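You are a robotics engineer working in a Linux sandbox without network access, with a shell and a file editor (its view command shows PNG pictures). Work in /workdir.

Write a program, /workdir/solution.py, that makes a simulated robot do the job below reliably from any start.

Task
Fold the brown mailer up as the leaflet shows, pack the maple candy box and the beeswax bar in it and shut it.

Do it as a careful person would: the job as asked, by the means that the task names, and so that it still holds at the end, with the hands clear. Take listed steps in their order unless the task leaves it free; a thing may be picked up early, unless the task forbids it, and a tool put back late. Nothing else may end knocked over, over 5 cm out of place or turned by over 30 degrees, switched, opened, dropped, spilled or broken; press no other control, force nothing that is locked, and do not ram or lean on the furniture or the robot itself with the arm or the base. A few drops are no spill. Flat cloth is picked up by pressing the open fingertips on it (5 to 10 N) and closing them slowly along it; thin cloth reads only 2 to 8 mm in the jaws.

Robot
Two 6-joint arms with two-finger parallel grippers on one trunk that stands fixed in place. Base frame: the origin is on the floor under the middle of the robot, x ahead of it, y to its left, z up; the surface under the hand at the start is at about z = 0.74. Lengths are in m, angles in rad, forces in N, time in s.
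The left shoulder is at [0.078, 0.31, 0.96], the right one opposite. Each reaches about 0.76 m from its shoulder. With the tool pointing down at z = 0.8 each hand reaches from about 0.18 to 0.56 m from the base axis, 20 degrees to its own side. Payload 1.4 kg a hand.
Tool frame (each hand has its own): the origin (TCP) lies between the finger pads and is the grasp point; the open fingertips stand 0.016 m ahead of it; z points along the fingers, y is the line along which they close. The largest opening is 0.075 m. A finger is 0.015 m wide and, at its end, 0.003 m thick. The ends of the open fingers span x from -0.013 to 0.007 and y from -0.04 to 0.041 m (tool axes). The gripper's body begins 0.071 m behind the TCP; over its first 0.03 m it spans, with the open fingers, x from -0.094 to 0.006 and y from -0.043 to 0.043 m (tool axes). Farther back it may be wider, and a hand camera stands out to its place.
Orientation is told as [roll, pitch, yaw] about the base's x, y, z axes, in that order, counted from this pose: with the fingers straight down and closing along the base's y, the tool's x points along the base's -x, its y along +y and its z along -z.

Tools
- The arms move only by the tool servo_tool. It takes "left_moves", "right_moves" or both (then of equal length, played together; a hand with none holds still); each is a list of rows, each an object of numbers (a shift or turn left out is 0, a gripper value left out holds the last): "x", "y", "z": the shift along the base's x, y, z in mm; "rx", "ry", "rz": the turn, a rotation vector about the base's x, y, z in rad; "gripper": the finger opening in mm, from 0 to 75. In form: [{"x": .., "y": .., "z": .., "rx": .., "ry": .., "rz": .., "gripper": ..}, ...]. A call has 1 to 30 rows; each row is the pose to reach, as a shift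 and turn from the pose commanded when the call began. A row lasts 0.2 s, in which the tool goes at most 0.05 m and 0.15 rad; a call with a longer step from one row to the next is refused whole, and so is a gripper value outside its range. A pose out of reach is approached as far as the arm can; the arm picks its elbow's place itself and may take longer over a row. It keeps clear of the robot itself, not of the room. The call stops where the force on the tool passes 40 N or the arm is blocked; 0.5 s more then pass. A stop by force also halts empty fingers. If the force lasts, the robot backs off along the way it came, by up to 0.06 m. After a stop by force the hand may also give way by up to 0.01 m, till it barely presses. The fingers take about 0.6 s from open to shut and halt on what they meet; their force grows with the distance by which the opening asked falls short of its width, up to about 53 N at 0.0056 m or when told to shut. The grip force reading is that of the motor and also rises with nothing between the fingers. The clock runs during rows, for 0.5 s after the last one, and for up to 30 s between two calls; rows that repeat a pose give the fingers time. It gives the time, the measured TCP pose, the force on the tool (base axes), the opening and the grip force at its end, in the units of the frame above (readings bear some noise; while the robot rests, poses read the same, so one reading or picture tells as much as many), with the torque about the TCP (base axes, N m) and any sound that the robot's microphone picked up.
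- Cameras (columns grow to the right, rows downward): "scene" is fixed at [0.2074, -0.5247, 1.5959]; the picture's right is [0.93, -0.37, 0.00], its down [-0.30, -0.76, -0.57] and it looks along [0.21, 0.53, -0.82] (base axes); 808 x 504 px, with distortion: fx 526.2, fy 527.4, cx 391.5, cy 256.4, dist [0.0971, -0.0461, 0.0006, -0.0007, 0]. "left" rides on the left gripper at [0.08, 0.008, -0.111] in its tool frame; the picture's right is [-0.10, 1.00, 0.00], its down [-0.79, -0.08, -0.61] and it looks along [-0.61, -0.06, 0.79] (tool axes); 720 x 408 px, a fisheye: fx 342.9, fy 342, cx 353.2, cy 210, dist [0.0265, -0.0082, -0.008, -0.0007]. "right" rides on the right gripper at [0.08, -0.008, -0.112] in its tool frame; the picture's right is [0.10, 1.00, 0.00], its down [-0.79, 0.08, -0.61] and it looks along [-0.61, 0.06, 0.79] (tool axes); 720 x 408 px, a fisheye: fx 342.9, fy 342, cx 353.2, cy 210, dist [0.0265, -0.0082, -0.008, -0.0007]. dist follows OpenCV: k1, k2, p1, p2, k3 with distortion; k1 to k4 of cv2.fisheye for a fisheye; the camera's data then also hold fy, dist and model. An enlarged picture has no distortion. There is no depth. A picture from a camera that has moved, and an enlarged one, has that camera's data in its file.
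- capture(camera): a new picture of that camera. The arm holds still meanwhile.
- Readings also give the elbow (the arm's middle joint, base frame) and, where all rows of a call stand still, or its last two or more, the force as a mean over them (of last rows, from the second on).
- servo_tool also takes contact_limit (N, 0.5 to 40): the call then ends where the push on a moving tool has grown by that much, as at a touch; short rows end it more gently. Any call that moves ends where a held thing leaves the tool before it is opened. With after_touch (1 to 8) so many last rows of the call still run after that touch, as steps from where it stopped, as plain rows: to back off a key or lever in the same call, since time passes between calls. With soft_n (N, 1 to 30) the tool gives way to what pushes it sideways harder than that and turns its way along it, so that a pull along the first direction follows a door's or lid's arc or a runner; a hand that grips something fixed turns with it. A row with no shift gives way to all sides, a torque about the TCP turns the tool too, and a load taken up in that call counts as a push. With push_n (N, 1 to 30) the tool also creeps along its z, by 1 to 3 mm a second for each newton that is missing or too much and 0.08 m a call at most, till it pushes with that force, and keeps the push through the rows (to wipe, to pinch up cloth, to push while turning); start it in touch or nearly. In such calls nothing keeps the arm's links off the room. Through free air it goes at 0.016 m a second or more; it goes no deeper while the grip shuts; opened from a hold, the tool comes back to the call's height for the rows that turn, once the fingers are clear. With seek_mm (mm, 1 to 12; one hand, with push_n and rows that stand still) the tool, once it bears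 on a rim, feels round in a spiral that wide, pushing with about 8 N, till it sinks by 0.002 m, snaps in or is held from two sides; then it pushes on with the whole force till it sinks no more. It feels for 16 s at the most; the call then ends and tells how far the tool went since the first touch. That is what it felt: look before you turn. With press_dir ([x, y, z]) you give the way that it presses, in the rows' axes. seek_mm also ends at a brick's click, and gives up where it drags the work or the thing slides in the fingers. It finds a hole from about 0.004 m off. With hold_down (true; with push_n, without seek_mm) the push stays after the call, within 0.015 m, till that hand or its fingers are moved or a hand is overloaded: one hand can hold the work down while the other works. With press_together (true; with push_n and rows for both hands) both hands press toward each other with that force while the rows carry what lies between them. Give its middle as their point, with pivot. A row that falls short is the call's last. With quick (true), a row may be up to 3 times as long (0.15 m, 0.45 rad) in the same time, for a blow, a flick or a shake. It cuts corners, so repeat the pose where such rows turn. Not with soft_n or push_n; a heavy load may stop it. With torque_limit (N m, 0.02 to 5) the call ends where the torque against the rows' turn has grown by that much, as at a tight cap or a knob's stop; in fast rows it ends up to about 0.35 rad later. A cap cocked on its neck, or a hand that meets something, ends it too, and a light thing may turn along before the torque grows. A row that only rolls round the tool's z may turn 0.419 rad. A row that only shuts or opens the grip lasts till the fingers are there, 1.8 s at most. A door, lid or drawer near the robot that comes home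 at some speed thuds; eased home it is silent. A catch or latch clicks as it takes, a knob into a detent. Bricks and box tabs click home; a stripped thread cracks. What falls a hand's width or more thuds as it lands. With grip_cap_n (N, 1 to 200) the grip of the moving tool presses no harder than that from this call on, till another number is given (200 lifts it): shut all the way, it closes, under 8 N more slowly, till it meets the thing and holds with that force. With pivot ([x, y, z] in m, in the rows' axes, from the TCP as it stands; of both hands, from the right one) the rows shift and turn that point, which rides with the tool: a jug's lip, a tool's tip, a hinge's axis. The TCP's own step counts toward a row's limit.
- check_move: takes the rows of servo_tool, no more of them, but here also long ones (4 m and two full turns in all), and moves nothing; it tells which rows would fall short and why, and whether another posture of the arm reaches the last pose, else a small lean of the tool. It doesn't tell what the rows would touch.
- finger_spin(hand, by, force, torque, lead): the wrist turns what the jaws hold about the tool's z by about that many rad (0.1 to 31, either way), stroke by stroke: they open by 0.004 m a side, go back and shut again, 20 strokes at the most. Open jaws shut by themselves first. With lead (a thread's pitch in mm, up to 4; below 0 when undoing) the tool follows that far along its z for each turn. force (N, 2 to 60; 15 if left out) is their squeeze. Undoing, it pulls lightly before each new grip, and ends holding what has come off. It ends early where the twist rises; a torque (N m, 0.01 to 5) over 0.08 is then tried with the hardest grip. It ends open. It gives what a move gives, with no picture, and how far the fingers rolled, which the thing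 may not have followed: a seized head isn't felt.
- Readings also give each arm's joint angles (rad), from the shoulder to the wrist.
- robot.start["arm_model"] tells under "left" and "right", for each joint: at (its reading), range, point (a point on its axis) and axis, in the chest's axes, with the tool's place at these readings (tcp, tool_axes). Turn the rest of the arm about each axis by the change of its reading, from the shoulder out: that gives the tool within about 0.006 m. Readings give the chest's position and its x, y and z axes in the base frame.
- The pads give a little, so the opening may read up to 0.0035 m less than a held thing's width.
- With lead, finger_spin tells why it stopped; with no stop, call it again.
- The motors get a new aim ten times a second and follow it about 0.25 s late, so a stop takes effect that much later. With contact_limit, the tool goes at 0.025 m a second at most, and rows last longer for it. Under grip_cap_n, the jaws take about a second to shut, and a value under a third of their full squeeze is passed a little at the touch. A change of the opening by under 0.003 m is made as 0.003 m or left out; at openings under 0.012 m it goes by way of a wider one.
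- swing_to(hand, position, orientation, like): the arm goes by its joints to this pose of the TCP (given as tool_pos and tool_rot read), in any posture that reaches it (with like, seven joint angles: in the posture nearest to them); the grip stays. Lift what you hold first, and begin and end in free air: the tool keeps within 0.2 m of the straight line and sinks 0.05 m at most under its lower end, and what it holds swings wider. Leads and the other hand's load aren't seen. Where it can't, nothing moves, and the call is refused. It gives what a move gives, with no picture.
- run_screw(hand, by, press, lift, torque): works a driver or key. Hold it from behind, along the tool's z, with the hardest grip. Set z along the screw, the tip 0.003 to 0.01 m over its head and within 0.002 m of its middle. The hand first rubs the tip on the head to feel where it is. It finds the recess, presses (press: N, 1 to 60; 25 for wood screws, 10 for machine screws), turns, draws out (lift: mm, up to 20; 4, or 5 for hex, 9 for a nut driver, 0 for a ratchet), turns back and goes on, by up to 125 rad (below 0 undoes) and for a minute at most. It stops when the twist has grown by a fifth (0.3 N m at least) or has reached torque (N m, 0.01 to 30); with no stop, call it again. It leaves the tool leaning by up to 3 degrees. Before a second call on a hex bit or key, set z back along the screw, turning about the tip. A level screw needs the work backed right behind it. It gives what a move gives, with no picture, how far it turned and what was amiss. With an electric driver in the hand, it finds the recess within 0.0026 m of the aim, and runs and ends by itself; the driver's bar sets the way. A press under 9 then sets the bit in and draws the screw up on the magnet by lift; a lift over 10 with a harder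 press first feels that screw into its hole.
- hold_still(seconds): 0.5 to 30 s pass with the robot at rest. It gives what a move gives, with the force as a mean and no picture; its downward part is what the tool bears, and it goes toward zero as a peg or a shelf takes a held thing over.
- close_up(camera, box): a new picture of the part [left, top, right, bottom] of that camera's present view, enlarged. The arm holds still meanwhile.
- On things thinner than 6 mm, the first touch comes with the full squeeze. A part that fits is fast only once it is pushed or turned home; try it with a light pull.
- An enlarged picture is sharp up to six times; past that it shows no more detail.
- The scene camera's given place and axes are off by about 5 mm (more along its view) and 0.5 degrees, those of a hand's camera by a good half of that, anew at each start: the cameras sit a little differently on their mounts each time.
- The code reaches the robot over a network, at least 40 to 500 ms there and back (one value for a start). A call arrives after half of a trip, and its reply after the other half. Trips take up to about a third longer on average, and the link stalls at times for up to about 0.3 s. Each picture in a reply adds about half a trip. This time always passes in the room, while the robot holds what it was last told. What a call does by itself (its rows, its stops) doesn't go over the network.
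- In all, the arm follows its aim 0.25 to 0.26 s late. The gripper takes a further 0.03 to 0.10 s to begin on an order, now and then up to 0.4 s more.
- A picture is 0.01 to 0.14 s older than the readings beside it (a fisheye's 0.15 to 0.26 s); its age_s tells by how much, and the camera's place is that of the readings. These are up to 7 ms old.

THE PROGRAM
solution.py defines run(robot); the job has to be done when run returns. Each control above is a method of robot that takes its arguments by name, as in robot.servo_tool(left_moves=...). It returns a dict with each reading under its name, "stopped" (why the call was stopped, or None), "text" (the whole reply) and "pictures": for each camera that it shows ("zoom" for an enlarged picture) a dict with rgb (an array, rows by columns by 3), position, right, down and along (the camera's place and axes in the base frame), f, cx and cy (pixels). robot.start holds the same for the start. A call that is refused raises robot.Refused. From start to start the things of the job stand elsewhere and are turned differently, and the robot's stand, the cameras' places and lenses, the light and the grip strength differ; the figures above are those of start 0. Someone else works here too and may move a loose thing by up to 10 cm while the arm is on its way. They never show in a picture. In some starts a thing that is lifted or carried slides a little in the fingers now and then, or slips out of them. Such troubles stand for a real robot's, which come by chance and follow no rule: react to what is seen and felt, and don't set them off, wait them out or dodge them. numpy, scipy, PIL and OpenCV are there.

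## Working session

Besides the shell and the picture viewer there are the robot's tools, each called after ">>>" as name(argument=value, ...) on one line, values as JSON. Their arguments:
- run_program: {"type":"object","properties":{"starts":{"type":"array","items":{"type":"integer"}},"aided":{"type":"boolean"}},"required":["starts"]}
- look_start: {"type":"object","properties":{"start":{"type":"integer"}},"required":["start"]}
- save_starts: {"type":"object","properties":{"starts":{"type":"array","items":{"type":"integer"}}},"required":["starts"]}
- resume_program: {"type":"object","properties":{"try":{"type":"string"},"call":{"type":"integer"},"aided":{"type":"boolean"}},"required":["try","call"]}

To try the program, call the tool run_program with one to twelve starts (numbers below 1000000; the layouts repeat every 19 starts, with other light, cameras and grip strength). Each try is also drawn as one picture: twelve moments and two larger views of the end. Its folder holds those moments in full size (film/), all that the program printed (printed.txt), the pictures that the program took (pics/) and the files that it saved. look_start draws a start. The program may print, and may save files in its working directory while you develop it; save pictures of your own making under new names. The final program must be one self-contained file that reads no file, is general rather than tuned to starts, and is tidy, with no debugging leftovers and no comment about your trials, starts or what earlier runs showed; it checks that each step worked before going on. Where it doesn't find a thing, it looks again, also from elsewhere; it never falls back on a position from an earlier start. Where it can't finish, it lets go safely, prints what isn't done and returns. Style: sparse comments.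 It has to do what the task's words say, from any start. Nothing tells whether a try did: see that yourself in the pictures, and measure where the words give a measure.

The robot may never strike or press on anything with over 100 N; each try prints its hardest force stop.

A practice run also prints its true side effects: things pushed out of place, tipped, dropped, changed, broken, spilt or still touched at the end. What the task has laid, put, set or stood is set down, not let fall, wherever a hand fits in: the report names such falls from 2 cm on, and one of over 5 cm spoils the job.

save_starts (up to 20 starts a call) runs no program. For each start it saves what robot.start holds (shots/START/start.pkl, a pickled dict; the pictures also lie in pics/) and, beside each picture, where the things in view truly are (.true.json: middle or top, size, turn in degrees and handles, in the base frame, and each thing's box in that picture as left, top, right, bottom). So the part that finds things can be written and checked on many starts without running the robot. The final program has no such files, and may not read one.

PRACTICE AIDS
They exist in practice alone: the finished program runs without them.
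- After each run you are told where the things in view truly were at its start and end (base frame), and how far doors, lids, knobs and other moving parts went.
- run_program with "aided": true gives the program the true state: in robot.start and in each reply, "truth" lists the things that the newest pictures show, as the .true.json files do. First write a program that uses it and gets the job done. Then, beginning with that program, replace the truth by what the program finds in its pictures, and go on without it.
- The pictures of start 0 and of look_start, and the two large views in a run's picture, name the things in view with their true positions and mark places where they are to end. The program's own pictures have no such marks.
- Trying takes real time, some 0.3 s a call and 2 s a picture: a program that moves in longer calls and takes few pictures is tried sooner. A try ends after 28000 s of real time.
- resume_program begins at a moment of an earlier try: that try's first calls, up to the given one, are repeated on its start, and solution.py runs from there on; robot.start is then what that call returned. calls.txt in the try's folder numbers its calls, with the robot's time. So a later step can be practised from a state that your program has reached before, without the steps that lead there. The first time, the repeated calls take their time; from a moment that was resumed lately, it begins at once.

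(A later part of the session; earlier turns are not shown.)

```bash
cd /workdir && ls && wc -l src/*.py dev/*.py && cat src/a_core.py
```

```text
dev
old
pics
runs
shots
solution.py
src
start0
   260 src/a_core.py
   189 src/b_motion.py
   148 src/c_vision.py
   223 src/d_job.py
   485 src/e_job.py
    33 dev/base.py
    18 dev/cal1.py
    54 dev/cal2.py
    20 dev/cam.py
    17 dev/col.py
    52 dev/dry.py
    24 dev/e1.py
    22 dev/e2.py
    34 dev/e3.py
    21 dev/e4.py
    19 dev/e5.py
    46 dev/e6.py
    23 dev/e7.py
    31 dev/e8.py
    36 dev/e9.py
    76 dev/flat.py
    45 dev/geo0.py
    93 dev/harness.py
    16 dev/id.py
    13 dev/it.py
    33 dev/k1.py
    10 dev/k2.py
    10 dev/k3.py
    98 dev/lib0.py
    56 dev/lib1.py
     8 dev/mk.py
    16 dev/mont.py
    11 dev/ortho.py
    89 dev/plan.py
     7 dev/t.py
    23 dev/tr.py
    22 dev/tr2.py
    57 dev/x1.py
    14 dev/x2.py
    19 dev/x3.py
    22 dev/y0.py
    22 dev/y1.py
    55 dev/y2.py
    52 dev/y3.py
    20 dev/y4.py
    39 dev/y5.py
    22 dev/y6.py
    18 dev/z1.py
  2721 total
"""Folds the mailer, packs the candy box and the beeswax bar, and shuts the lid.

Lengths are in mm and hinge angles in degrees. The mailer's frame has its origin on the table under
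the middle of its base, u from the front wall toward the lid, v to the left and z up.
"""
import functools
import itertools
import re

import cv2
import numpy as np
from scipy.ndimage import map_coordinates
from scipy.optimize import least_squares
from scipy.spatial.transform import Rotation

TABLE = 740.0
CARD = 2.8
TIP = 16.0
DOWN = np.diag([-1.0, 1.0, -1.0])
UP = np.array([0.0, 0.0, 1.0])
LEFT, RIGHT = 1, -1


class Trouble(Exception):
    """A step did not work."""


def check(good, complaint):
    if not good:
        raise Trouble(complaint)


def retry(done, action, attempts, recover):
    complaint = 'the step had no effect'
    for attempt in range(attempts):
        if done():
            return
        if attempt: print('   RETRY', getattr(action, 'func', action).__name__, attempt)  #D
        try:
            action(attempt)
        except Trouble as trouble:
            complaint = trouble
            print('   TROUBLE', trouble)  #D
            recover()
    check(done(), complaint)


def turn(vector):
    return cv2.Rodrigues(np.asarray(vector, float))[0]


def turn_of(R):
    return Rotation.from_matrix(R).as_rotvec()


def Rx(deg):
    return turn([np.radians(deg), 0, 0])


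def Ry(deg):
    return turn([0, np.radians(deg), 0])


def Rz(deg):
    return turn([0, 0, np.radians(deg)])


def cos(deg):
    return np.cos(np.radians(deg))


def sin(deg):
    return np.sin(np.radians(deg))


def norm(v):
    return np.linalg.norm(v, axis=-1)


# ---------------------------------------------------------------- the arms' geometry

JOINT_RANGE = np.array([[-2.58, -1.54, 0.03, -1.54, 0.03, -2.06], [2.58, 2.06, 3.05, 1.54, 3.11, 2.06]])
AXES = np.array([[0, 0, 1], [0, 1, 0], [0, 1, 0], [0, 1, 0], [0, 0, -1], [1, 0, 0]], float)
LINKS = np.array([[20, 0, 0], [0, 0, 264], [245, 0, 60], [74, 0, 0], [0, 0, 0], [182.3, 0, -44]], float)
FLANGE = np.array([[0.0, 0, 1], [0, 1, 0], [-1, 0, 0]])
RAISED = np.array([0, 0, np.pi / 2, 0, np.pi / 2, 0])


def forward(side, q):
    """Fingertip, tool axes, and each joint's point and axis."""
    p, R, points, axes = np.array([60.0, 300 * side, 960]), np.eye(3), [], []
    for axis, link, angle in zip(AXES, LINKS, q - RAISED):
        points.append(p)
        axes.append(R @ axis)
        R = R @ turn(axis * angle)
        p = p + R @ link
    return p, R @ FLANGE, np.array(points), np.array(axes)


def inverse(side, p, R):
    """Joint angles for a fingertip pose, and the margin to their limits (negative: out of reach)."""
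    R = R @ FLANGE.T
    x, y, z = p - R @ LINKS[5] - [60, 300 * side, 960]
    azimuth = np.arctan2(y, x)
    R = turn([0, 0, -azimuth]) @ R
    pitch = np.arctan2(-R[2, 0], R[0, 0])
    x, z = np.hypot(x, y) - 20 - 74 * np.cos(pitch), z + 74 * np.sin(pitch)
    upper, fore = 264, np.hypot(245, 60)
    stretch = (x * x + z * z - upper ** 2 - fore ** 2) / (2 * upper * fore)
    bend = np.arccos(np.clip(stretch, -1, 1))
    shoulder = np.arctan2(x, z) - np.arctan2(fore * np.sin(bend), upper + fore * np.cos(bend))
    elbow = bend + np.arctan2(60, 245)
    q = np.array([azimuth, shoulder, elbow, pitch - shoulder - elbow + np.pi / 2,
                  np.arccos(np.clip(R[1, 0], -1, 1)), np.arctan2(-R[1, 2], R[1, 1])])
    margin = min((q - JOINT_RANGE[0]).min(), (JOINT_RANGE[1] - q).min(), 1 - stretch)
    return np.clip(q, *JOINT_RANGE), margin


def arm_balls(side, q, gap):
    """The arm as spheres: rows of x, y, z and radius."""
    p, R, joints, axes = forward(side, q)
    hand = [(x, s * (gap / 2 + r), z, r) for s in (-1, 1)
            for z, back, r in ((-3, -5, 2), (-12, -13, 3), (-24, -24, 4), (-38, -36, 7), (-54, -56, 10))
            for x in np.linspace(back + r, 6.5 - r, 4)]
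    hand += [(x, y, -80, 16) for x in (-10, -32, -55, -78) for y in (-30, 0, 30)]
    hand += [(-44, 0, z, 30) for z in (-115, -140, -165, -185)] + [(-85, 0, -112, 16)]
    hand += [(x, 6 * side, -140, 8) for x in (0, 20, 40, 60)] + [(88, 8 * side, -137, 16)]
    hand = np.array(hand, float)
    links = [(*(joints[4] - axes[4] * d), 33) for d in (30, 55)]
    links += [(*(joints[i] + (joints[i + 1] - joints[i]) * t), 40) for i in (1, 2) for t in np.linspace(0.3, 1, 6)]
    return np.r_[np.c_[p + hand[:, :3] @ R.T, hand[:, 3]], links]


def chest_room(balls):
    x, z, radius = balls[:-12, [0, 2, 3]].T
    return (np.hypot(np.maximum(x - 180, 0), np.maximum(np.abs(z - 868) - 25, 0)) - radius).min()


def room_between(a, b):
    return (norm(a[:, None, :3] - b[None, :, :3]) - a[:, None, 3] - b[None, :, 3]).min()


# ---------------------------------------------------------------- the mailer's geometry

def mirrored(half):
    return half + [(u, -v) for u, v in half[::-1] if v]


def blank():
    """Each panel's parent, a point on its hinge, its direction from the hinge, and its flat outline."""
    panels = {
        'base': (None, (0, 0), (1, 0), mirrored([(-54, 88.3), (54, 88.3)])),
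        'front': ('base', (-54, 0), (-1, 0), mirrored([(-107, 0), (-110, 7), (-117, 10), (-117, 85), (-54, 85)])),
        'back': ('base', (54, 0), (1, 0), mirrored([(54, 85), (117.1, 85)])),
        'lid': ('back', (117.1, 0), (1, 0), mirrored([(117.1, 77), (221.6, 77)])),
        'tuck': ('lid', (221.6, 0), (1, 0), mirrored([(221.6, 72.4), (257, 72.4), (266, 70.5), (273, 66),
                                                      (277.4, 59.3), (279.2, 51)]))}
    ear = [(57.7, 85), (57.7, 130.7), (61.8, 134.7), (99, 134.7), (113.7, 110), (115.2, 85)]
    flaps = {
        'front ear': ('front', 85, [(-u, v) for u, v in ear[::-1]]),
        'back ear': ('back', 85, ear),
        'wing': ('lid', 77, [(120.5, 77), (121.5, 86), (124.5, 93), (131, 103.7), (141.2, 114.2),
                             (154.2, 124.2), (165.2, 130.9), (196.5, 130.9), (215.7, 77)]),
        'outer': ('base', 88.3, [(-55.7, 88.3), (-55.7, 151.3), (55.7, 151.3), (55.7, 88.3)]),
        'top': ('outer', 151.3, [(-52, 151.3), (-52, 158.2), (52, 158.2), (52, 151.3)]),
        'inner': ('top', 158.2, [(-51.8, 158.2), (-48.6, 218.9), (-40.3, 218.9), (-37, 221.7), (-20.5, 221.7),
                                 (-17, 218.9), (17, 218.9), (20.5, 221.7), (37, 221.7), (40.3, 218.9),
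                                 (48.6, 218.9), (51.8, 158.2)])}
    for side in (LEFT, RIGHT):
        for name, (parent, hinge, outline) in flaps.items():
            panels[name, side] = (parent if parent in panels else (parent, side), (0, side * hinge), (0, side),
                                  [(u, side * v) for u, v in outline[::side]])
    return {name: (parent, np.array([*hinge, CARD / 2]), np.array([*out, 0.0]), np.array(outline, float))
            for name, (parent, hinge, out, outline) in panels.items()}


PANELS = blank()


def rim(step):
    """Points round each panel in flat coordinates: the panel's number, the point, and the way out of the panel."""
    rows = []
    for number, (_, _, _, outline) in enumerate(PANELS.values()):
        for a, b in zip(outline, np.roll(outline, -1, 0)):
            count, along = max(1, round(norm(b - a) / step)), (b - a) / norm(b - a)
            rows += [(number, *(a + (b - a) * (i + 0.5) / count), CARD / 2, -along[1], along[0], 0)
                     for i in range(count)]
    rows = np.array(rows)
    return rows[:, 0].astype(int), rows[:, 1:4], rows[:, 4:]


RIM_PANEL, RIM, RIM_OUT = rim(3)


class Place:
    """A frame on the table."""

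    def __init__(self, x, y, yaw):
        self.origin, self.R, self.yaw = np.array([x, y, TABLE]), Rz(yaw), yaw

    def world(self, p):
        return self.origin + np.asarray(p, float) @ self.R.T

    def local(self, p):
        return (p - self.origin) @ self.R

    def frames(self):
        return {'base': (self.R, self.origin)}


class Mailer(Place):
    """Where the mailer lies and how far each hinge is folded."""

    def __init__(self, values):
        self.values = {**{name: 0.0 for name in PANELS}, **values}
        super().__init__(self['x'], self['y'], self['yaw'])

    def __getitem__(self, key):
        return self.values[key]

    def changed(self, values):
        return Mailer({**self.values, **values})

    def toward(self, values, t):
        return self.changed({key: self[key] + (value - self[key]) * t for key, value in values.items()})

    def frames(self):
        """For each panel, R and t that take its flat coordinates to the base frame."""
        frames = {None: (self.R, self.origin)}
        for name, (parent, hinge, out, _) in PANELS.items():
            R, t = frames[parent]
            folded = R @ turn(np.radians(self[name]) * np.array([out[1], -out[0], 0]))
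            frames[name] = folded, t + (R - folded) @ hinge
        del frames[None]
        return frames

    def point(self, panel, u, v, z, side):
        """Where a point of the flat blank has got to, in the mailer's frame with v counted toward side."""
        R, t = self.frames()[panel]
        return self.local(R @ [u, v * side, z] + t) * [1, side, 1]

    def placed(self, panels, points):
        R, t = map(np.array, zip(*self.frames().values()))
        return np.einsum('nij,...nj->...ni', R[panels], points) + t[panels]

    def balls(self):
        points = self.placed(RIM_PANEL[::5], RIM[::5])
        return np.c_[points, np.full(len(points), 3)]


class Item:
    """A thing to pack: its size, its colour as bounds on green over red, and where it was last seen."""

    def __init__(self, name, size, hues, warmth):
        self.name, self.size, self.hues, self.warmth = name, np.array(size, float), hues, warmth
        self.place = None

    def balls(self):
        corners = np.array([(u, v, 0) for u in (-0.4, 0, 0.4) for v in (-0.25, 0.25)]) * self.size
        return np.c_[self.place.world(corners), np.full(len(corners), 20)]
```

```bash
cd /workdir && cat src/b_motion.py src/c_vision.py
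```

```text
# ---------------------------------------------------------------- moving the arms

STIFFNESS = np.array([80, 80, 80, 10, 10, 10.0])
DEADBAND = np.array([5.5, 7.7, 2, 12, 9.5, 11]) * 1e-3
DEADBAND_PER_LOAD = np.array([0, 1.7, 2.5, 5, 18, 0]) * 1e-3
SAG = np.array([0, 0.37, 0.47, 0, 5, 0]) * 1e-3
GIVE = np.array([0.05, 0.05, 0.03, 0.27, 0.2, 0.15])
PLAY = np.array([0.12, 0, 0, 0.13, 0.15, 0.06])
WEIGHTS = (np.arange(6)[:, None] <= [1, 2, 3, 5]) * [14.4, 9.6, 8.5, 6.9]
USUAL_TRIM = np.array([0] * 10 + [-0.85] + [0] * 6)
TRIM_SPREAD = np.array([0.8, 0.5, 0.5, 3, 3, 3, 15, 8, 5, 0.3, 0.2, 2.5, 2.5, 2.5, 0.3, 0.3, 0.3])


class Aim:
    """A pose of the point between the fingertips, the opening, the force to press with, and mm a row."""

    def __init__(self, p, R, gap, force=(0, 0, 0), pace=35, back=0):
        self.p, self.R, self.gap, self.pace = np.array(p, float), R, gap, pace
        self.force, self.back = np.array(force, float), back

    def toward(self, other, t):
        return Aim(self.p + (other.p - self.p) * t, turn(turn_of(other.R @ self.R.T) * t) @ self.R,
                   self.gap + (other.gap - self.gap) * t, self.force + (other.force - self.force) * t,
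                   back=max(self.back, other.back))

    def steps_to(self, other, length, angle):
        return max(norm(other.p - self.p) / length, norm(turn_of(other.R @ self.R.T)) / angle,
                   norm(other.force - self.force) / 4, abs(other.gap - self.gap) / 25)

    def shifted(self, by=(0, 0, 0), gap=None, force=(0, 0, 0), pace=35):
        return Aim(self.p + by, self.R, self.gap if gap is None else gap, force, pace)

    def turned(self, pivot, R):
        return Aim(pivot + R @ (self.p - pivot), R @ self.R, self.gap, R @ self.force, self.pace)

    def row(self, start):
        shift = self.p - start.p - (self.R - start.R)[:, 2] * TIP
        values = np.r_[shift, turn_of(self.R @ start.R.T), np.clip(self.gap, 0, 75)]
        return dict(zip(('x', 'y', 'z', 'rx', 'ry', 'rz', 'gripper'), map(float, values)))


class Arm:
    """One arm. Its trim holds what the motors' readings miss: six joint offsets, a shift of the hand,
    a tilt of the arm's foot, and a shift and turn of the camera on its mount."""

    def __init__(self, side, start):
        self.side, self.name = side, 'left' if side == LEFT else 'right'
        self.trim = USUAL_TRIM.copy()
        model = start['arm_model'][self.name]
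        R = Rotation.from_matrix(np.array(model['tool_axes']).T).as_matrix()
        self.sent = Aim((np.array(model['tcp']) + start['chest position']) * 1000 + R[:, 2] * TIP, R, 75)
        self.read(start)
        self.take_over(self.sent)
        view = View(start['pictures'][self.name])
        self.mount = (view.p - self.reading.p) @ self.reading.R, self.reading.R.T @ view.R

    def read(self, reply):
        R = Rotation.from_euler('xyz', reply[self.name + '_tool_rot']).as_matrix() @ DOWN
        self.gap = reply[self.name + '_finger_gap'] * 1000
        self.reading = Aim(np.array(reply[self.name + '_tool_pos']) * 1000 + R[:, 2] * TIP, R, self.gap)
        self.motors = inverse(self.side, self.reading.p, R)[0]
        self.torque = STIFFNESS * (inverse(self.side, self.sent.p, self.sent.R)[0] - self.motors)
        self.q = self.motors + self.error(self.motors, self.torque, self.trim)
        self.p, self.R = forward(self.side, self.q)[:2]
        self.force = np.array(reply[self.name + '_wrist_force'])

    def has_card(self):
        return 1 < self.gap < 6

    def weight(self, q):
        """The torque that gravity puts on each joint."""
        p, R, joints, axes = forward(self.side, q)
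        centres = np.array([joints[1:3].mean(0), joints[2:4].mean(0), joints[4], p + R @ [-44, 0, -120]])
        levers = WEIGHTS @ centres - WEIGHTS.sum(1)[:, None] * joints
        return (np.cross(UP, levers) * axes).sum(1) / 1000

    def error(self, motors, torque, trim):
        """How far the joints truly stand from the motors."""
        p, _, joints, axes = forward(self.side, motors)
        jacobian = np.r_[np.cross(axes, p - joints).T, axes.T]
        tilt = np.radians([*trim[9:11], 0])
        shift, lean = np.linalg.solve(jacobian, np.c_[[*trim[6:9], 0, 0, 0], [*np.cross(tilt, p - joints[0]), *tilt]]).T
        load = self.weight(motors) - torque
        return (np.radians(trim[:6] + GIVE * load + PLAY * np.tanh(load / 0.1))
                + shift / max(1, np.abs(shift).max() / 0.168) + lean)

    def motors_for(self, q, torque=0):
        motors = q
        for _ in range(3):
            motors = q - self.error(motors, torque, self.trim)
        return motors

    def camera(self, motors, torque, trim):
        p, R = forward(self.side, motors + self.error(motors, torque, trim))[:2]
        return p + R @ (self.mount[0] + trim[11:14]), R @ turn(np.radians(trim[14:])) @ self.mount[1]

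    def balls(self, aim):
        return arm_balls(self.side, inverse(self.side, aim.p, aim.R)[0], aim.gap)

    def room(self, aim):
        """Roughly how many mm the aim stays off the joints' limits and the robot's chest."""
        q, margin = inverse(self.side, aim.p, aim.R)
        if margin < 0:
            return 200 * margin
        motors = q - self.error(q, 0, self.trim)
        margin = min(margin, (motors - JOINT_RANGE[0]).min(), (JOINT_RANGE[1] - motors).min())
        return min(200 * margin, *(chest_room(arm_balls(self.side, angles, aim.gap)) for angles in (q, motors)))

    def take_over(self, commanded):
        self.sent, self.aim = commanded, Aim(self.p, self.R, commanded.gap)
        self.last_q, self.heading = self.q, np.zeros(6)

    def command(self, aim):
        """The pose to command so that soft, sticky joints come to the aim and press as it asks."""
        q = inverse(self.side, aim.p, aim.R)[0]
        self.heading = np.clip(self.heading + (q - self.last_q) / 0.002, -1, 1)
        self.last_q = q
        p, _, joints, axes = forward(self.side, q)
        weight = self.weight(q)
        lead = (DEADBAND + DEADBAND_PER_LOAD * np.abs(weight)) * self.heading - SAG * weight
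        torque = np.cross(axes, p - aim.R[:, 2] * aim.back - joints) @ aim.force / 1000 + STIFFNESS * lead
        return Aim(*forward(self.side, self.motors_for(q, torque) + torque / STIFFNESS)[:2], aim.gap)


class Hands:
    def __init__(self, robot):
        self.robot = robot
        self.left, self.right = self.arms = [Arm(side, robot.start) for side in (LEFT, RIGHT)]

    def other(self, arm):
        return self.right if arm is self.left else self.left

    def read(self, reply):
        self.reply = reply
        for arm in self.arms:
            arm.read(reply)

    def wait(self, seconds):
        self.read(self.robot.hold_still(seconds=seconds))

    def settle(self, arm):
        """A stop leaves the commanded pose unknown by a little; this sets it anew, in free air."""
        self.read(self.robot.swing_to(
            hand=arm.name, position=((arm.sent.p - arm.sent.R[:, 2] * TIP) / 1000).tolist(),
            orientation=Rotation.from_matrix(arm.sent.R @ DOWN).as_euler('xyz').tolist()))

    def go(self, arm, *aims, **options):
        self.move({arm: aims}, **options)

    def move(self, paths, rest=0, carrying=False, **options):
        """Takes each arm through its aims."""
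        dev_move(self, paths)  #D
        for arm, aims in paths.items():
            check(min(map(arm.room, aims)) > min(0, arm.room(arm.aim) - 1), f'the {arm.name} arm cannot reach')
        commands = []
        for leg in range(max(map(len, paths.values()))):
            goals = {arm: aims[min(leg, len(aims) - 1)] for arm, aims in paths.items()}
            count = int(max(arm.aim.steps_to(goal, goal.pace, 0.125) for arm, goal in goals.items()) - 1e-6) + 1
            commands += [[arm.command(arm.aim.toward(goals[arm], (i + 1) / count)) if arm in goals else arm.sent
                          for arm in self.arms] for i in range(count)]
            for arm in goals:
                arm.aim = goals[arm]
        commands, moving = commands + commands[-1:] * rest, list(paths)
        while commands:
            rows = [[arm.sent for arm in self.arms]]
            for command in commands:
                pairs = list(zip(rows[-1], command))
                parts = int(max(a.steps_to(b, 46, 0.145) for a, b in pairs) - 1e-6) + 1
                rows += [[a.toward(b, (k + 1) / parts) for a, b in pairs] for k in range(parts)]
            rows, commands = rows[1:31], rows[31:]
            self.send(moving, rows, **options)
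            if self.reply['stopped'] or 'out of reach' in self.reply['text']:
                slid, moving = re.search(r'stopped in row (\d+).*held thing left', self.reply['text']), self.arms
                for arm in self.arms:
                    arm.sent = arm.reading.shifted(gap=arm.sent.gap)
                    if carrying or not slid:
                        arm.take_over(arm.sent)
                if carrying or not slid:
                    raise Trouble('an arm was stopped')
                commands = rows[int(slid[1]):] + commands or rows[-1:]
                options.pop('grip_cap_n', None)

    def send(self, moving, rows, **options):
        for arm, commands in zip(self.arms, zip(*rows)):
            if arm in moving:
                options[arm.name + '_moves'] = [command.row(arm.sent) for command in commands]
                arm.sent = commands[-1]
        self.read(self.robot.servo_tool(**options))


# ---------------------------------------------------------------- seeing

class View:
    """A picture and its camera."""

    def __init__(self, picture, pose=None):
        self.lens = picture
        self.p, self.R = pose or (np.array(picture['position']) * 1000, Rotation.from_matrix(
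            np.c_[picture['right'], picture['down'], picture['along']]).as_matrix())
        self.rgb = cv2.GaussianBlur(picture['rgb'].astype(np.float32), (0, 0), 0.7)
        red, _, blue = np.moveaxis(self.rgb, 2, 0)
        self.warmth = (red - blue) / (red + blue + 10)
        card = (self.warmth > 0.12) & (self.warmth < 0.4)
        self.blueness = blue - red * (np.median(blue[card] / red[card]) if card.any() else 0.6)

    def pixels(self, points, pose=None):
        p, R = pose or (self.p, self.R)
        x, y, z = np.moveaxis((points - p) @ R, -1, 0)
        k = self.lens.get('dist', [0] * 4)
        if self.lens.get('model') == 'fisheye':
            r = np.hypot(x, y) + 1e-9
            angle = np.minimum(np.arctan2(r, z), 1.45)
            gain = angle * np.polyval([*k[::-1], 1], angle ** 2) / r
            x, y = x * gain, y * gain
        else:
            x, y = x / z, y / z
            r2 = np.minimum(x * x + y * y, 1.2)
            gain = 1 + k[0] * r2 + k[1] * r2 ** 2 + 2 * k[2] * y + 2 * k[3] * x
            x, y = x * gain + k[3] * r2, y * gain + k[2] * r2
        f = self.lens['f']
        return np.stack([x * f + self.lens['cx'], y * self.lens.get('fy', f) + self.lens['cy']], -1)


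def sample(image, pixels):
    return map_coordinates(image, [pixels[..., 1], pixels[..., 0]], order=1)


def match_edges(mailer, view, reach):
    """Where the mailer's outline meets the blue table top near where it is expected."""
    half = UP * CARD / 2
    middle, along, out, over, under = view.pixels(mailer.placed(RIM_PANEL, np.array(
        [RIM, RIM + np.cross(RIM_OUT, UP), RIM + RIM_OUT, RIM + half, RIM - half])))
    normal = (along - middle)[:, ::-1] * [1, -1]
    normal *= (np.sign(((out - middle) * normal).sum(1)) / (norm(normal) + 1e-9))[:, None]
    upper = (((over - under) * normal).sum(1) > 0)[:, None]
    edge = np.where(upper, over, under)
    cover = np.zeros(view.warmth.shape, np.uint8)
    for number in range(len(PANELS)):
        for face in (over, under):
            cv2.fillPoly(cover, [np.round(face[RIM_PANEL == number]).astype(np.int32)], 1)
    free = np.flatnonzero(sample(cover, edge + normal * 3) + sample(cover, edge + normal * 7) == 0)
    steps = np.arange(-reach - 3, reach + 3.1, 0.5)
    line = edge[free, None] + steps[:, None] * normal[free, None]
    warmth, blueness = sample(view.warmth, line), sample(view.blueness, line)
    level = (blueness[:, :-13] + blueness[:, 13:]) / 2
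    before, after = level - blueness[:, 6:-7], level - blueness[:, 7:-6]
    crossing = (warmth[:, :-13] > 0.08) & (warmth[:, 13:] < -0.1) & (before > 0) & (after <= 0)
    offsets = np.where(crossing, steps[6:-7] + 0.5 * before / (np.abs(before - after) + 1e-9), 1e3)
    offset = offsets[np.arange(len(free)), np.abs(offsets).argmin(1)]
    found, offset = free[offset < 1e3], offset[offset < 1e3]
    return (RIM_PANEL[found], (RIM + np.where(upper, half, -half))[found],
            edge[found] + normal[found] * offset[:, None], normal[found])


def fit(mailer, views, spread, slack=(0.7, 0.12), reaches=(20, 12, 7, 4, 3)):
    """Moves the values named in spread, and each camera within its slack, till the outline fits the pictures.

    Returns the mailer and the number of outline points that fit; the views are corrected in place."""
    poses = [(view.p, view.R) for view in views]
    scale = np.r_[list(spread.values()), np.tile(np.repeat(slack, 3), len(views))]

    def unpack(x):
        x = x * scale
        changed = mailer.changed({key: mailer[key] + dx for key, dx in zip(spread, x)})
        return changed, [(p + dx[:3], turn(np.radians(dx[3:])) @ R)
                         for (p, R), dx in zip(poses, x[len(spread):].reshape(-1, 6))]

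    def misses(x):
        changed, cameras = unpack(x)
        return np.concatenate([((view.pixels(changed.placed(panel, points), camera) - pixels) * normal).sum(1)
                               for view, camera, (panel, points, pixels, normal) in zip(views, cameras, matches)])

    x, fitted = np.zeros(len(scale)), mailer
    for reach in reaches:
        matches = [match_edges(fitted, view, reach) for view in views]
        r = misses(x)
        J = np.array([misses(x + e * 1e-3) - r for e in np.eye(len(x))]).T / 1e-3
        step = np.zeros(len(x))
        for _ in range(8):
            weight = 1 / np.hypot(1, (r + J @ step) * 8 / reach) / (reach / 3) ** 2
            step = -np.linalg.solve(J.T * weight @ J + np.eye(len(x)), J.T @ (weight * r) + x)
        x = x + step
        fitted, cameras = unpack(x)
        for view, camera in zip(views, cameras):
            view.p, view.R = camera
    return fitted, int((np.abs(misses(x)) < 0.8).sum())


CELL = 4
GRID = np.stack([*np.meshgrid(np.arange(-100, 1000, CELL), np.arange(-700, 700, CELL), indexing='ij')], -1)
GRID = np.concatenate([GRID, np.full((*GRID.shape[:2], 1), TABLE)], -1)


def find_blank(view):
    """The flat blank's place, by sliding its shape over the table."""
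    warmth = sample(view.warmth, view.pixels(GRID))
    card, blue = ((warmth > 0.08) & (warmth < 0.45)).astype(np.float32), (warmth < -0.1).astype(np.float32)
    results = []
    for yaw in range(-60, 61, 4):
        shape = np.zeros((161, 161), np.float32)
        for _, _, _, outline in PANELS.values():
            cv2.fillPoly(shape, [np.round((outline @ Rz(yaw)[:2, :2].T)[:, ::-1] / CELL + 80).astype(np.int32)], 1)
        margin = cv2.dilate(shape, np.ones((11, 11))) - shape
        score = cv2.filter2D(card - 3 * blue, -1, shape) + cv2.filter2D(2 * (blue - card), -1, margin)
        results.append((score.max(), *GRID[np.unravel_index(score.argmax(), score.shape)][:2], yaw))
    return Mailer(dict(zip(('x', 'y', 'yaw'), max(results)[1:])))


def find_item(item, view, floor=0):
    """By how many mm the item's outline misses the likeliest patch in the picture, and its place there."""
    fine = cv2.resize(GRID, None, fx=2, fy=2) + UP * floor
    pixels = view.pixels(fine)
    warmth = sample(view.warmth, pixels)
    hue = sample(view.rgb[..., 1] / (view.rgb[..., 0] + 1), pixels)
    own = (warmth > item.warmth) & (hue > item.hues[0]) & (hue < item.hues[1])
    blobs = cv2.connectedComponents((warmth > -0.06).astype(np.uint8))[1]
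    count, groups = cv2.connectedComponents(cv2.dilate(own.astype(np.uint8), np.ones((33, 33))))
    ways = np.array([Rz(angle)[0] for angle in range(0, 360, 10)])
    corners = (np.indices((2, 2, 2)).reshape(3, -1).T - [0.5, 0.5, 0]) * item.size
    turned = np.array([corners @ Rz(yaw).T for yaw in range(180)])
    results = [(np.inf, 0, 0, 0)]
    for group in range(1, count):
        patch = own & (groups == group)
        for shape in (patch, np.isin(blobs, blobs[patch])):
            if patch.sum() < 20 or shape.sum() > 4000:
                continue
            extent, middle = (fine[shape] @ ways.T).max(0), fine[shape].mean(0)
            for _ in range(3):
                rays = middle + turned - view.p
                shadows = view.p + rays * (middle[2] - view.p[2]) / rays[..., 2:]
                misses = extent - (shadows @ ways.T).max(1)
                shifts = misses @ ways * 2 / len(ways)
                errors = np.sqrt(((misses - shifts @ ways.T) ** 2).mean(1))
                middle = middle + shifts[errors.argmin()]
            results.append((errors.min(), *middle[:2], errors.argmin()))
    return min(results)[0], Place(*min(results)[1:])
```

```bash
cd /workdir && cat src/d_job.py
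```

```text
# ---------------------------------------------------------------- knowing the table and getting about

SURVEY = [(330, 200, 200, 0, 0, 45), (305, 140, 190, 10, -15, 0), (400, 250, 170, 0, 10, 100),
          (450, 150, 90, 25, 15, 80), (340, 300, 110, 0, -5, 75), (290, 150, 75, 30, -15, 50),
          (330, 90, 90, 55, -10, 10), (350, 100, 130, 35, -10, -25), (400, 80, 70, 45, 10, 60),
          (310, 130, 70, 30, 0, 110), (380, 200, 70, 5, 10, 70), (350, 170, 150, 15, 0, 90)]
SEARCH = [(380, 330, 170, 0, 0, 0), (360, 250, 190, 0, 0, -45), (420, 400, 170, 0, 0, 60), (330, 330, 190, 0, -15, 0)]
ROOM = Place(0, 0, 0)


class Workplace(Hands):
    """The hands, and what is known of the things on the table."""

    def __init__(self, robot):
        super().__init__(robot)
        self.items = [Item('maple candy box', (92, 54, 18), (0, 0.58), 0.2),
                      Item('beeswax bar', (86, 40, 17), (0.6, 1), 0.5)]
        self.m, self.bare, self.far = None, np.zeros(GRID.shape[:2], bool), None

    def at(self, arm, u, v, z, out=0, near=0, spin=0, yaw=0, roll=0, gap=0, finger=0, force=(0, 0, 0), pace=30,
           back=0, m=None, panel='base'):
        """An aim in the mailer's frame, or riding on one of its panels, with v counted toward the arm's own side.

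        The hand leans out to that side and near to the robot; finger picks the pad that goes to the point."""
        (axes, origin), side = (m or self.m).frames()[panel], arm.side
        R = axes @ Ry(-roll) @ Rz(yaw * side) @ Rx(-out * side) @ Ry(-near) @ Rz(-spin * side) @ DOWN
        return Aim(origin + axes @ [u, v * side, z] - R[:, 1] * side * finger * gap / 2, R, gap,
                   axes @ (np.array(force) * [1, side, 1]), pace, back)

    def where(self, arm, finger=0):
        return self.m.local(arm.p + arm.R[:, 1] * arm.side * finger * arm.gap / 2) * [1, arm.side, 1]

    def route(self, arm, goal, obstacles, load=0):
        """The shortest of some detours that keeps clear of the obstacles and within reach."""
        def state(aim):
            balls = arm.balls(aim)
            x, _, z, radius = balls.T
            return balls[:, :3], np.array([room_between(np.r_[balls, [[*aim.p, load]]], obstacles), arm.room(aim) - 5,
                                           (z - radius).min() - TABLE + 8,
                                           (self.far + 0.25 * (z - TABLE) - x - radius).min()])

        start = arm.aim.shifted()
        ends = [state(start), state(goal)]

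        @functools.cache
        def cost(a, b):
            steps, total = a.steps_to(b, 25, 0.15), 0
            for t in np.linspace(0, 1, int(steps) + 2)[1:]:
                points, rooms = state(a.toward(b, t))
                wanted = np.min([end_rooms + 0.2 * norm(points - end).max() for end, end_rooms in ends], 0)
                total += (np.maximum(np.minimum(wanted, 28) - rooms, 0) ** 2).sum() / 25
            return total + steps

        def detours(aim):
            back, out = -aim.R[:, 2], np.array([0, arm.side, 0])
            return [aim] + [aim.shifted(by, pace=28) for by in (
                back * 45, back * 100, UP * 45, UP * 95, UP * 45 + out * 70, UP * 20 + out * 150)]

        best, way = np.inf, None
        for least, a, b in sorted(((cost(start, a) + a.steps_to(b, 25, 0.15) + cost(b, goal), a, b) for a, b in
                                   itertools.product(detours(start), detours(goal))), key=lambda row: row[0]):
            if least < best and cost(start, a) + cost(a, b) + cost(b, goal) < best:
                best, way = cost(start, a) + cost(a, b) + cost(b, goal), [start, a, b.shifted(pace=28), goal]
                bad = best - least  #D
        if bad > 25: print(f'   route {arm.name} bad {bad:.0f}', ends[0][1], ends[1][1])  #D
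        return way

    def travel(self, goals, load=None, **options):
        """Takes the arms to their goals through free air."""
        things = [self.m.balls()] + [item.balls() for item in self.items if item.place and item is not load]
        paths = {}
        for arm, goal in goals.items():
            other = self.other(arm)
            obstacles = np.concatenate([*things, other.balls(goals.get(other, other.aim))])
            paths[arm] = self.route(arm, goal.shifted(pace=22), obstacles, 45 if load else 0)
        self.move(paths, carrying=bool(load), **options)

    def lift(self, arm, by=25):
        self.go(arm, arm.aim.shifted(), arm.aim.shifted(UP * by, pace=15))

    def let_go(self):
        self.move({arm: [arm.aim.shifted(), arm.aim.shifted(gap=min(75, arm.gap + 14))] for arm in self.arms}, rest=2)
        for arm in self.arms:
            ways = [arm.aim.shifted(UP * up - arm.aim.R[:, 2] * back, pace=15) for back, up in ((70, 15), (40, 40), (0, 50))]
            self.go(arm, max(ways, key=lambda aim: min(25, arm.room(aim))), grip_cap_n=200)

    def view(self, arm):
        reply = self.robot.capture(camera=arm.name)
        view = View(reply['pictures'][arm.name], arm.camera(arm.motors, arm.torque, arm.trim))
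        view.arms = np.concatenate([arm_balls(each.side, each.q, each.gap) for each in self.arms])
        return view

    def calibrate(self):
        """Finds the flat blank, and both arms' trims from pictures of it."""
        self.move({arm: [self.at(arm, 300, 400, 200, gap=75, m=ROOM)] for arm in self.arms}, rest=1)
        scene = View(self.robot.capture(camera='scene')['pictures']['scene'])
        self.m = fit(find_blank(scene), [scene], {'x': 30, 'y': 30, 'yaw': 10})[0]
        shots = []
        for number, posture in enumerate(SURVEY):
            middle = Place(0, 0.4 * self.m['y'] + (0, 70, -70)[number % 3], 0)
            self.move({arm: [self.at(arm, *posture, gap=75, m=middle)] for arm in self.arms}, rest=2)
            for arm in self.arms:
                view = self.view(arm)
                if fit(self.m, [view], {}, (25, 5), (50, 40, 30, 30, 20, 14, 10, 6, 3, 3))[1] > 150:
                    shots.append((arm, arm.motors, arm.torque, self.m.local(view.p), self.m.R.T @ view.R))

        def unpack(x):
            trims = dict(zip(self.arms, USUAL_TRIM + x[3:].reshape(2, -1) * TRIM_SPREAD))
            return trims, self.m.changed({k: self.m[k] + d for k, d in zip(('x', 'y', 'yaw'), x[:3] * [6, 6, 0.4])})

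        def misses(x):
            trims, m = unpack(x)
            rows = [x]
            for arm, motors, torque, p_seen, R_seen in shots:
                p, R = arm.camera(motors, torque, trims[arm])
                rows += [(m.local(p + R[:, 2] * 150) - p_seen - R_seen[:, 2] * 150) / 0.7,
                         np.degrees(turn_of(m.R.T @ R @ R_seen.T)) / 0.12]
            return np.concatenate(rows)

        solution = least_squares(misses, np.zeros(3 + 2 * len(USUAL_TRIM)), loss='soft_l1', f_scale=2, ftol=1e-3)
        print('cal', len(shots), np.sqrt(np.mean(solution.fun ** 2)).round(2), np.abs(solution.fun).mean().round(2))  #D
        check(len(shots) >= 16 and np.abs(solution.fun).mean() < 1.5, 'the pictures of the blank disagree')
        trims, self.m = unpack(solution.x)
        for arm in self.arms:
            arm.trim = trims[arm]
            arm.read(self.reply)
            arm.take_over(arm.sent)
        gauge(self)  #D

    def survey(self):
        """Maps the bare table and finds the items."""
        errors = {item: 3.5 for item in self.items}
        for number, posture in enumerate([(350, 110, 150, 0, 10, 0)] + SEARCH):
            if number > 1 and max(errors.values()) < 3:
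                break
            self.move({arm: [self.at(arm, *posture, gap=75, m=ROOM)] for arm in self.arms}, rest=2)
            for view in map(self.view, self.arms):
                self.bare |= sample(view.warmth, view.pixels(GRID)) < -0.1
                for item in self.items:
                    error, place = find_item(item, view)
                    if error < errors[item]:
                        errors[item], item.place = error, place
        bare = cv2.morphologyEx(self.bare.astype(np.uint8), cv2.MORPH_OPEN, np.ones((3, 3)))
        for thing in [self.m] + [item for item in self.items if item.place]:
            cells = cv2.convexHull(np.int32((thing.balls()[:, :3] - GRID[0, 0])[:, 1::-1] / CELL))
            cv2.fillConvexPoly(bare, cells, 1)
        self.bare = cv2.morphologyEx(bare, cv2.MORPH_CLOSE, np.ones((11, 11))) > 0
        ahead = (GRID[..., 0] > 500) & (np.abs(GRID[..., 1] + 50) < 100)
        self.far = GRID[ahead & ~self.bare][:, 0].min(initial=900)
        print('far', self.far, [round(e, 1) for e in errors.values()]); cv2.imwrite('bare.png', self.bare * np.uint8(255))  #D

    def look(self, expected={}, doubtful=()):
        """Measures the mailer anew from both sides."""
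        self.m = self.m.changed(expected)
        views = []
        for posture in ((0, 185, 110, 25, 0, 90), (-75, 95, 110, 5, 0, 10)):
            over = Place(np.clip(self.m['x'] + 60 * cos(self.m['back']), 370, 470), np.clip(self.m['y'], -120, 120),
                         np.clip(self.m['yaw'], -10, 10))
            self.travel({arm: self.at(arm, *posture, gap=75, m=over) for arm in self.arms}, rest=2)
            views += map(self.view, self.arms)
        self.m = dev_look(self, views, expected)  #D

    def bring(self, x, y, yaw):
        """Slides the mailer to where both hands can work on it."""
        goal = {'x': x, 'y': y, 'yaw': yaw}
        for _ in range(5):
            if np.hypot(x - self.m['x'], y - self.m['y']) < 14 and abs(yaw - self.m['yaw']) < 5:
                return
            (self.tow if self.m['front'] > 65 else self.drag)(goal)
            say(self, 'moved')  #D
            self.look(goal)
        raise Trouble('the mailer would not slide into place')

    def drag(self, goal):
        """Slides the blank with a fingertip on either side."""
        spots = [(0, 140), (35, 140)] + [(80, 115), (180, 112)] * (self.m['back'] < 5)
        places, paths, down = [self.m.toward(goal, t) for t in np.linspace(0, 1, 5)], {}, -10 * UP
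        for arm in self.arms:
            way = max(([self.at(arm, u, v, 3, out=out, spin=spin, yaw=-m.yaw * arm.side, m=m) for m in places]
                       for u, v in spots for out, spin in ((30, 0), (30, 45), (35, 90))),
                      key=lambda way: min(45, arm.room(way[0]), arm.room(way[0].toward(way[-1], 1.25))))
            shift = way[-1].p - way[0].p
            ahead = shift / norm(shift)
            way = [aim.shifted((shift / 4 + ahead * 4) * t, force=down + 5 * ahead, pace=10)
                   for aim, t in zip(way, np.linspace(-0.5, 0.5, 5))]
            paths[arm] = [way[0].shifted(UP * 12), way[0].shifted(pace=4), way[0].shifted(force=down), *way[1:],
                          way[-1].shifted(force=down), way[-1].shifted(), way[-1].shifted(UP * 30)]
        self.travel({arm: path[0].shifted(UP * 15) for arm, path in paths.items()})
        self.move(paths)

    def on_front(self, arm, angle, gap=0, height=33, force=0, m=None):
        return self.at(arm, -54 - height * cos(angle), 45, 1.4 + height * sin(angle), out=35, spin=90,
                       roll=90 - angle, gap=gap, force=(0, 0, -force), pace=12, m=m)

    def take_front(self, arm):
        angle = self.m['front']
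        self.travel({arm: self.on_front(arm, angle, 44, 88)})
        self.go(arm, self.on_front(arm, angle, 44), self.on_front(arm, angle), rest=3)
        say(self, 'take front', arm)  #D
        check(arm.has_card(), 'the fingers missed the front wall')

    def leave_front(self, arm, m=None):
        self.go(arm, self.on_front(arm, 88, m=m), self.on_front(arm, 88, 36, m=m), self.on_front(arm, 88, 36, 88, m=m))

    def tow(self, goal):
        """Slides the box by its front wall."""
        arm = self.left if self.m['y'] > 0 else self.right
        self.stand_by(self.other(arm))
        self.take_front(arm)
        self.go(arm, *[self.on_front(arm, 88, m=self.m.toward(goal, t)) for t in np.linspace(0, 1, 4)], rest=2)
        self.leave_front(arm, self.m.changed(goal))

    def stand_by(self, arm):
        self.travel({arm: self.at(arm, -10, 210, 110, out=25, spin=80, gap=75)})

    def press(self, arm, u, v, force, yaw=0, gap=70, out=40):
        """Holds a flat panel down."""
        aim = self.at(arm, u, v, 5, out=out, spin=90, yaw=yaw, gap=gap, pace=4)
        self.travel({arm: aim.shifted(UP * 25)})
        self.go(arm, aim.shifted(UP * 12, pace=12), aim, aim.shifted(force=-UP * force))
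        say(self, 'hold', arm)  #D
```

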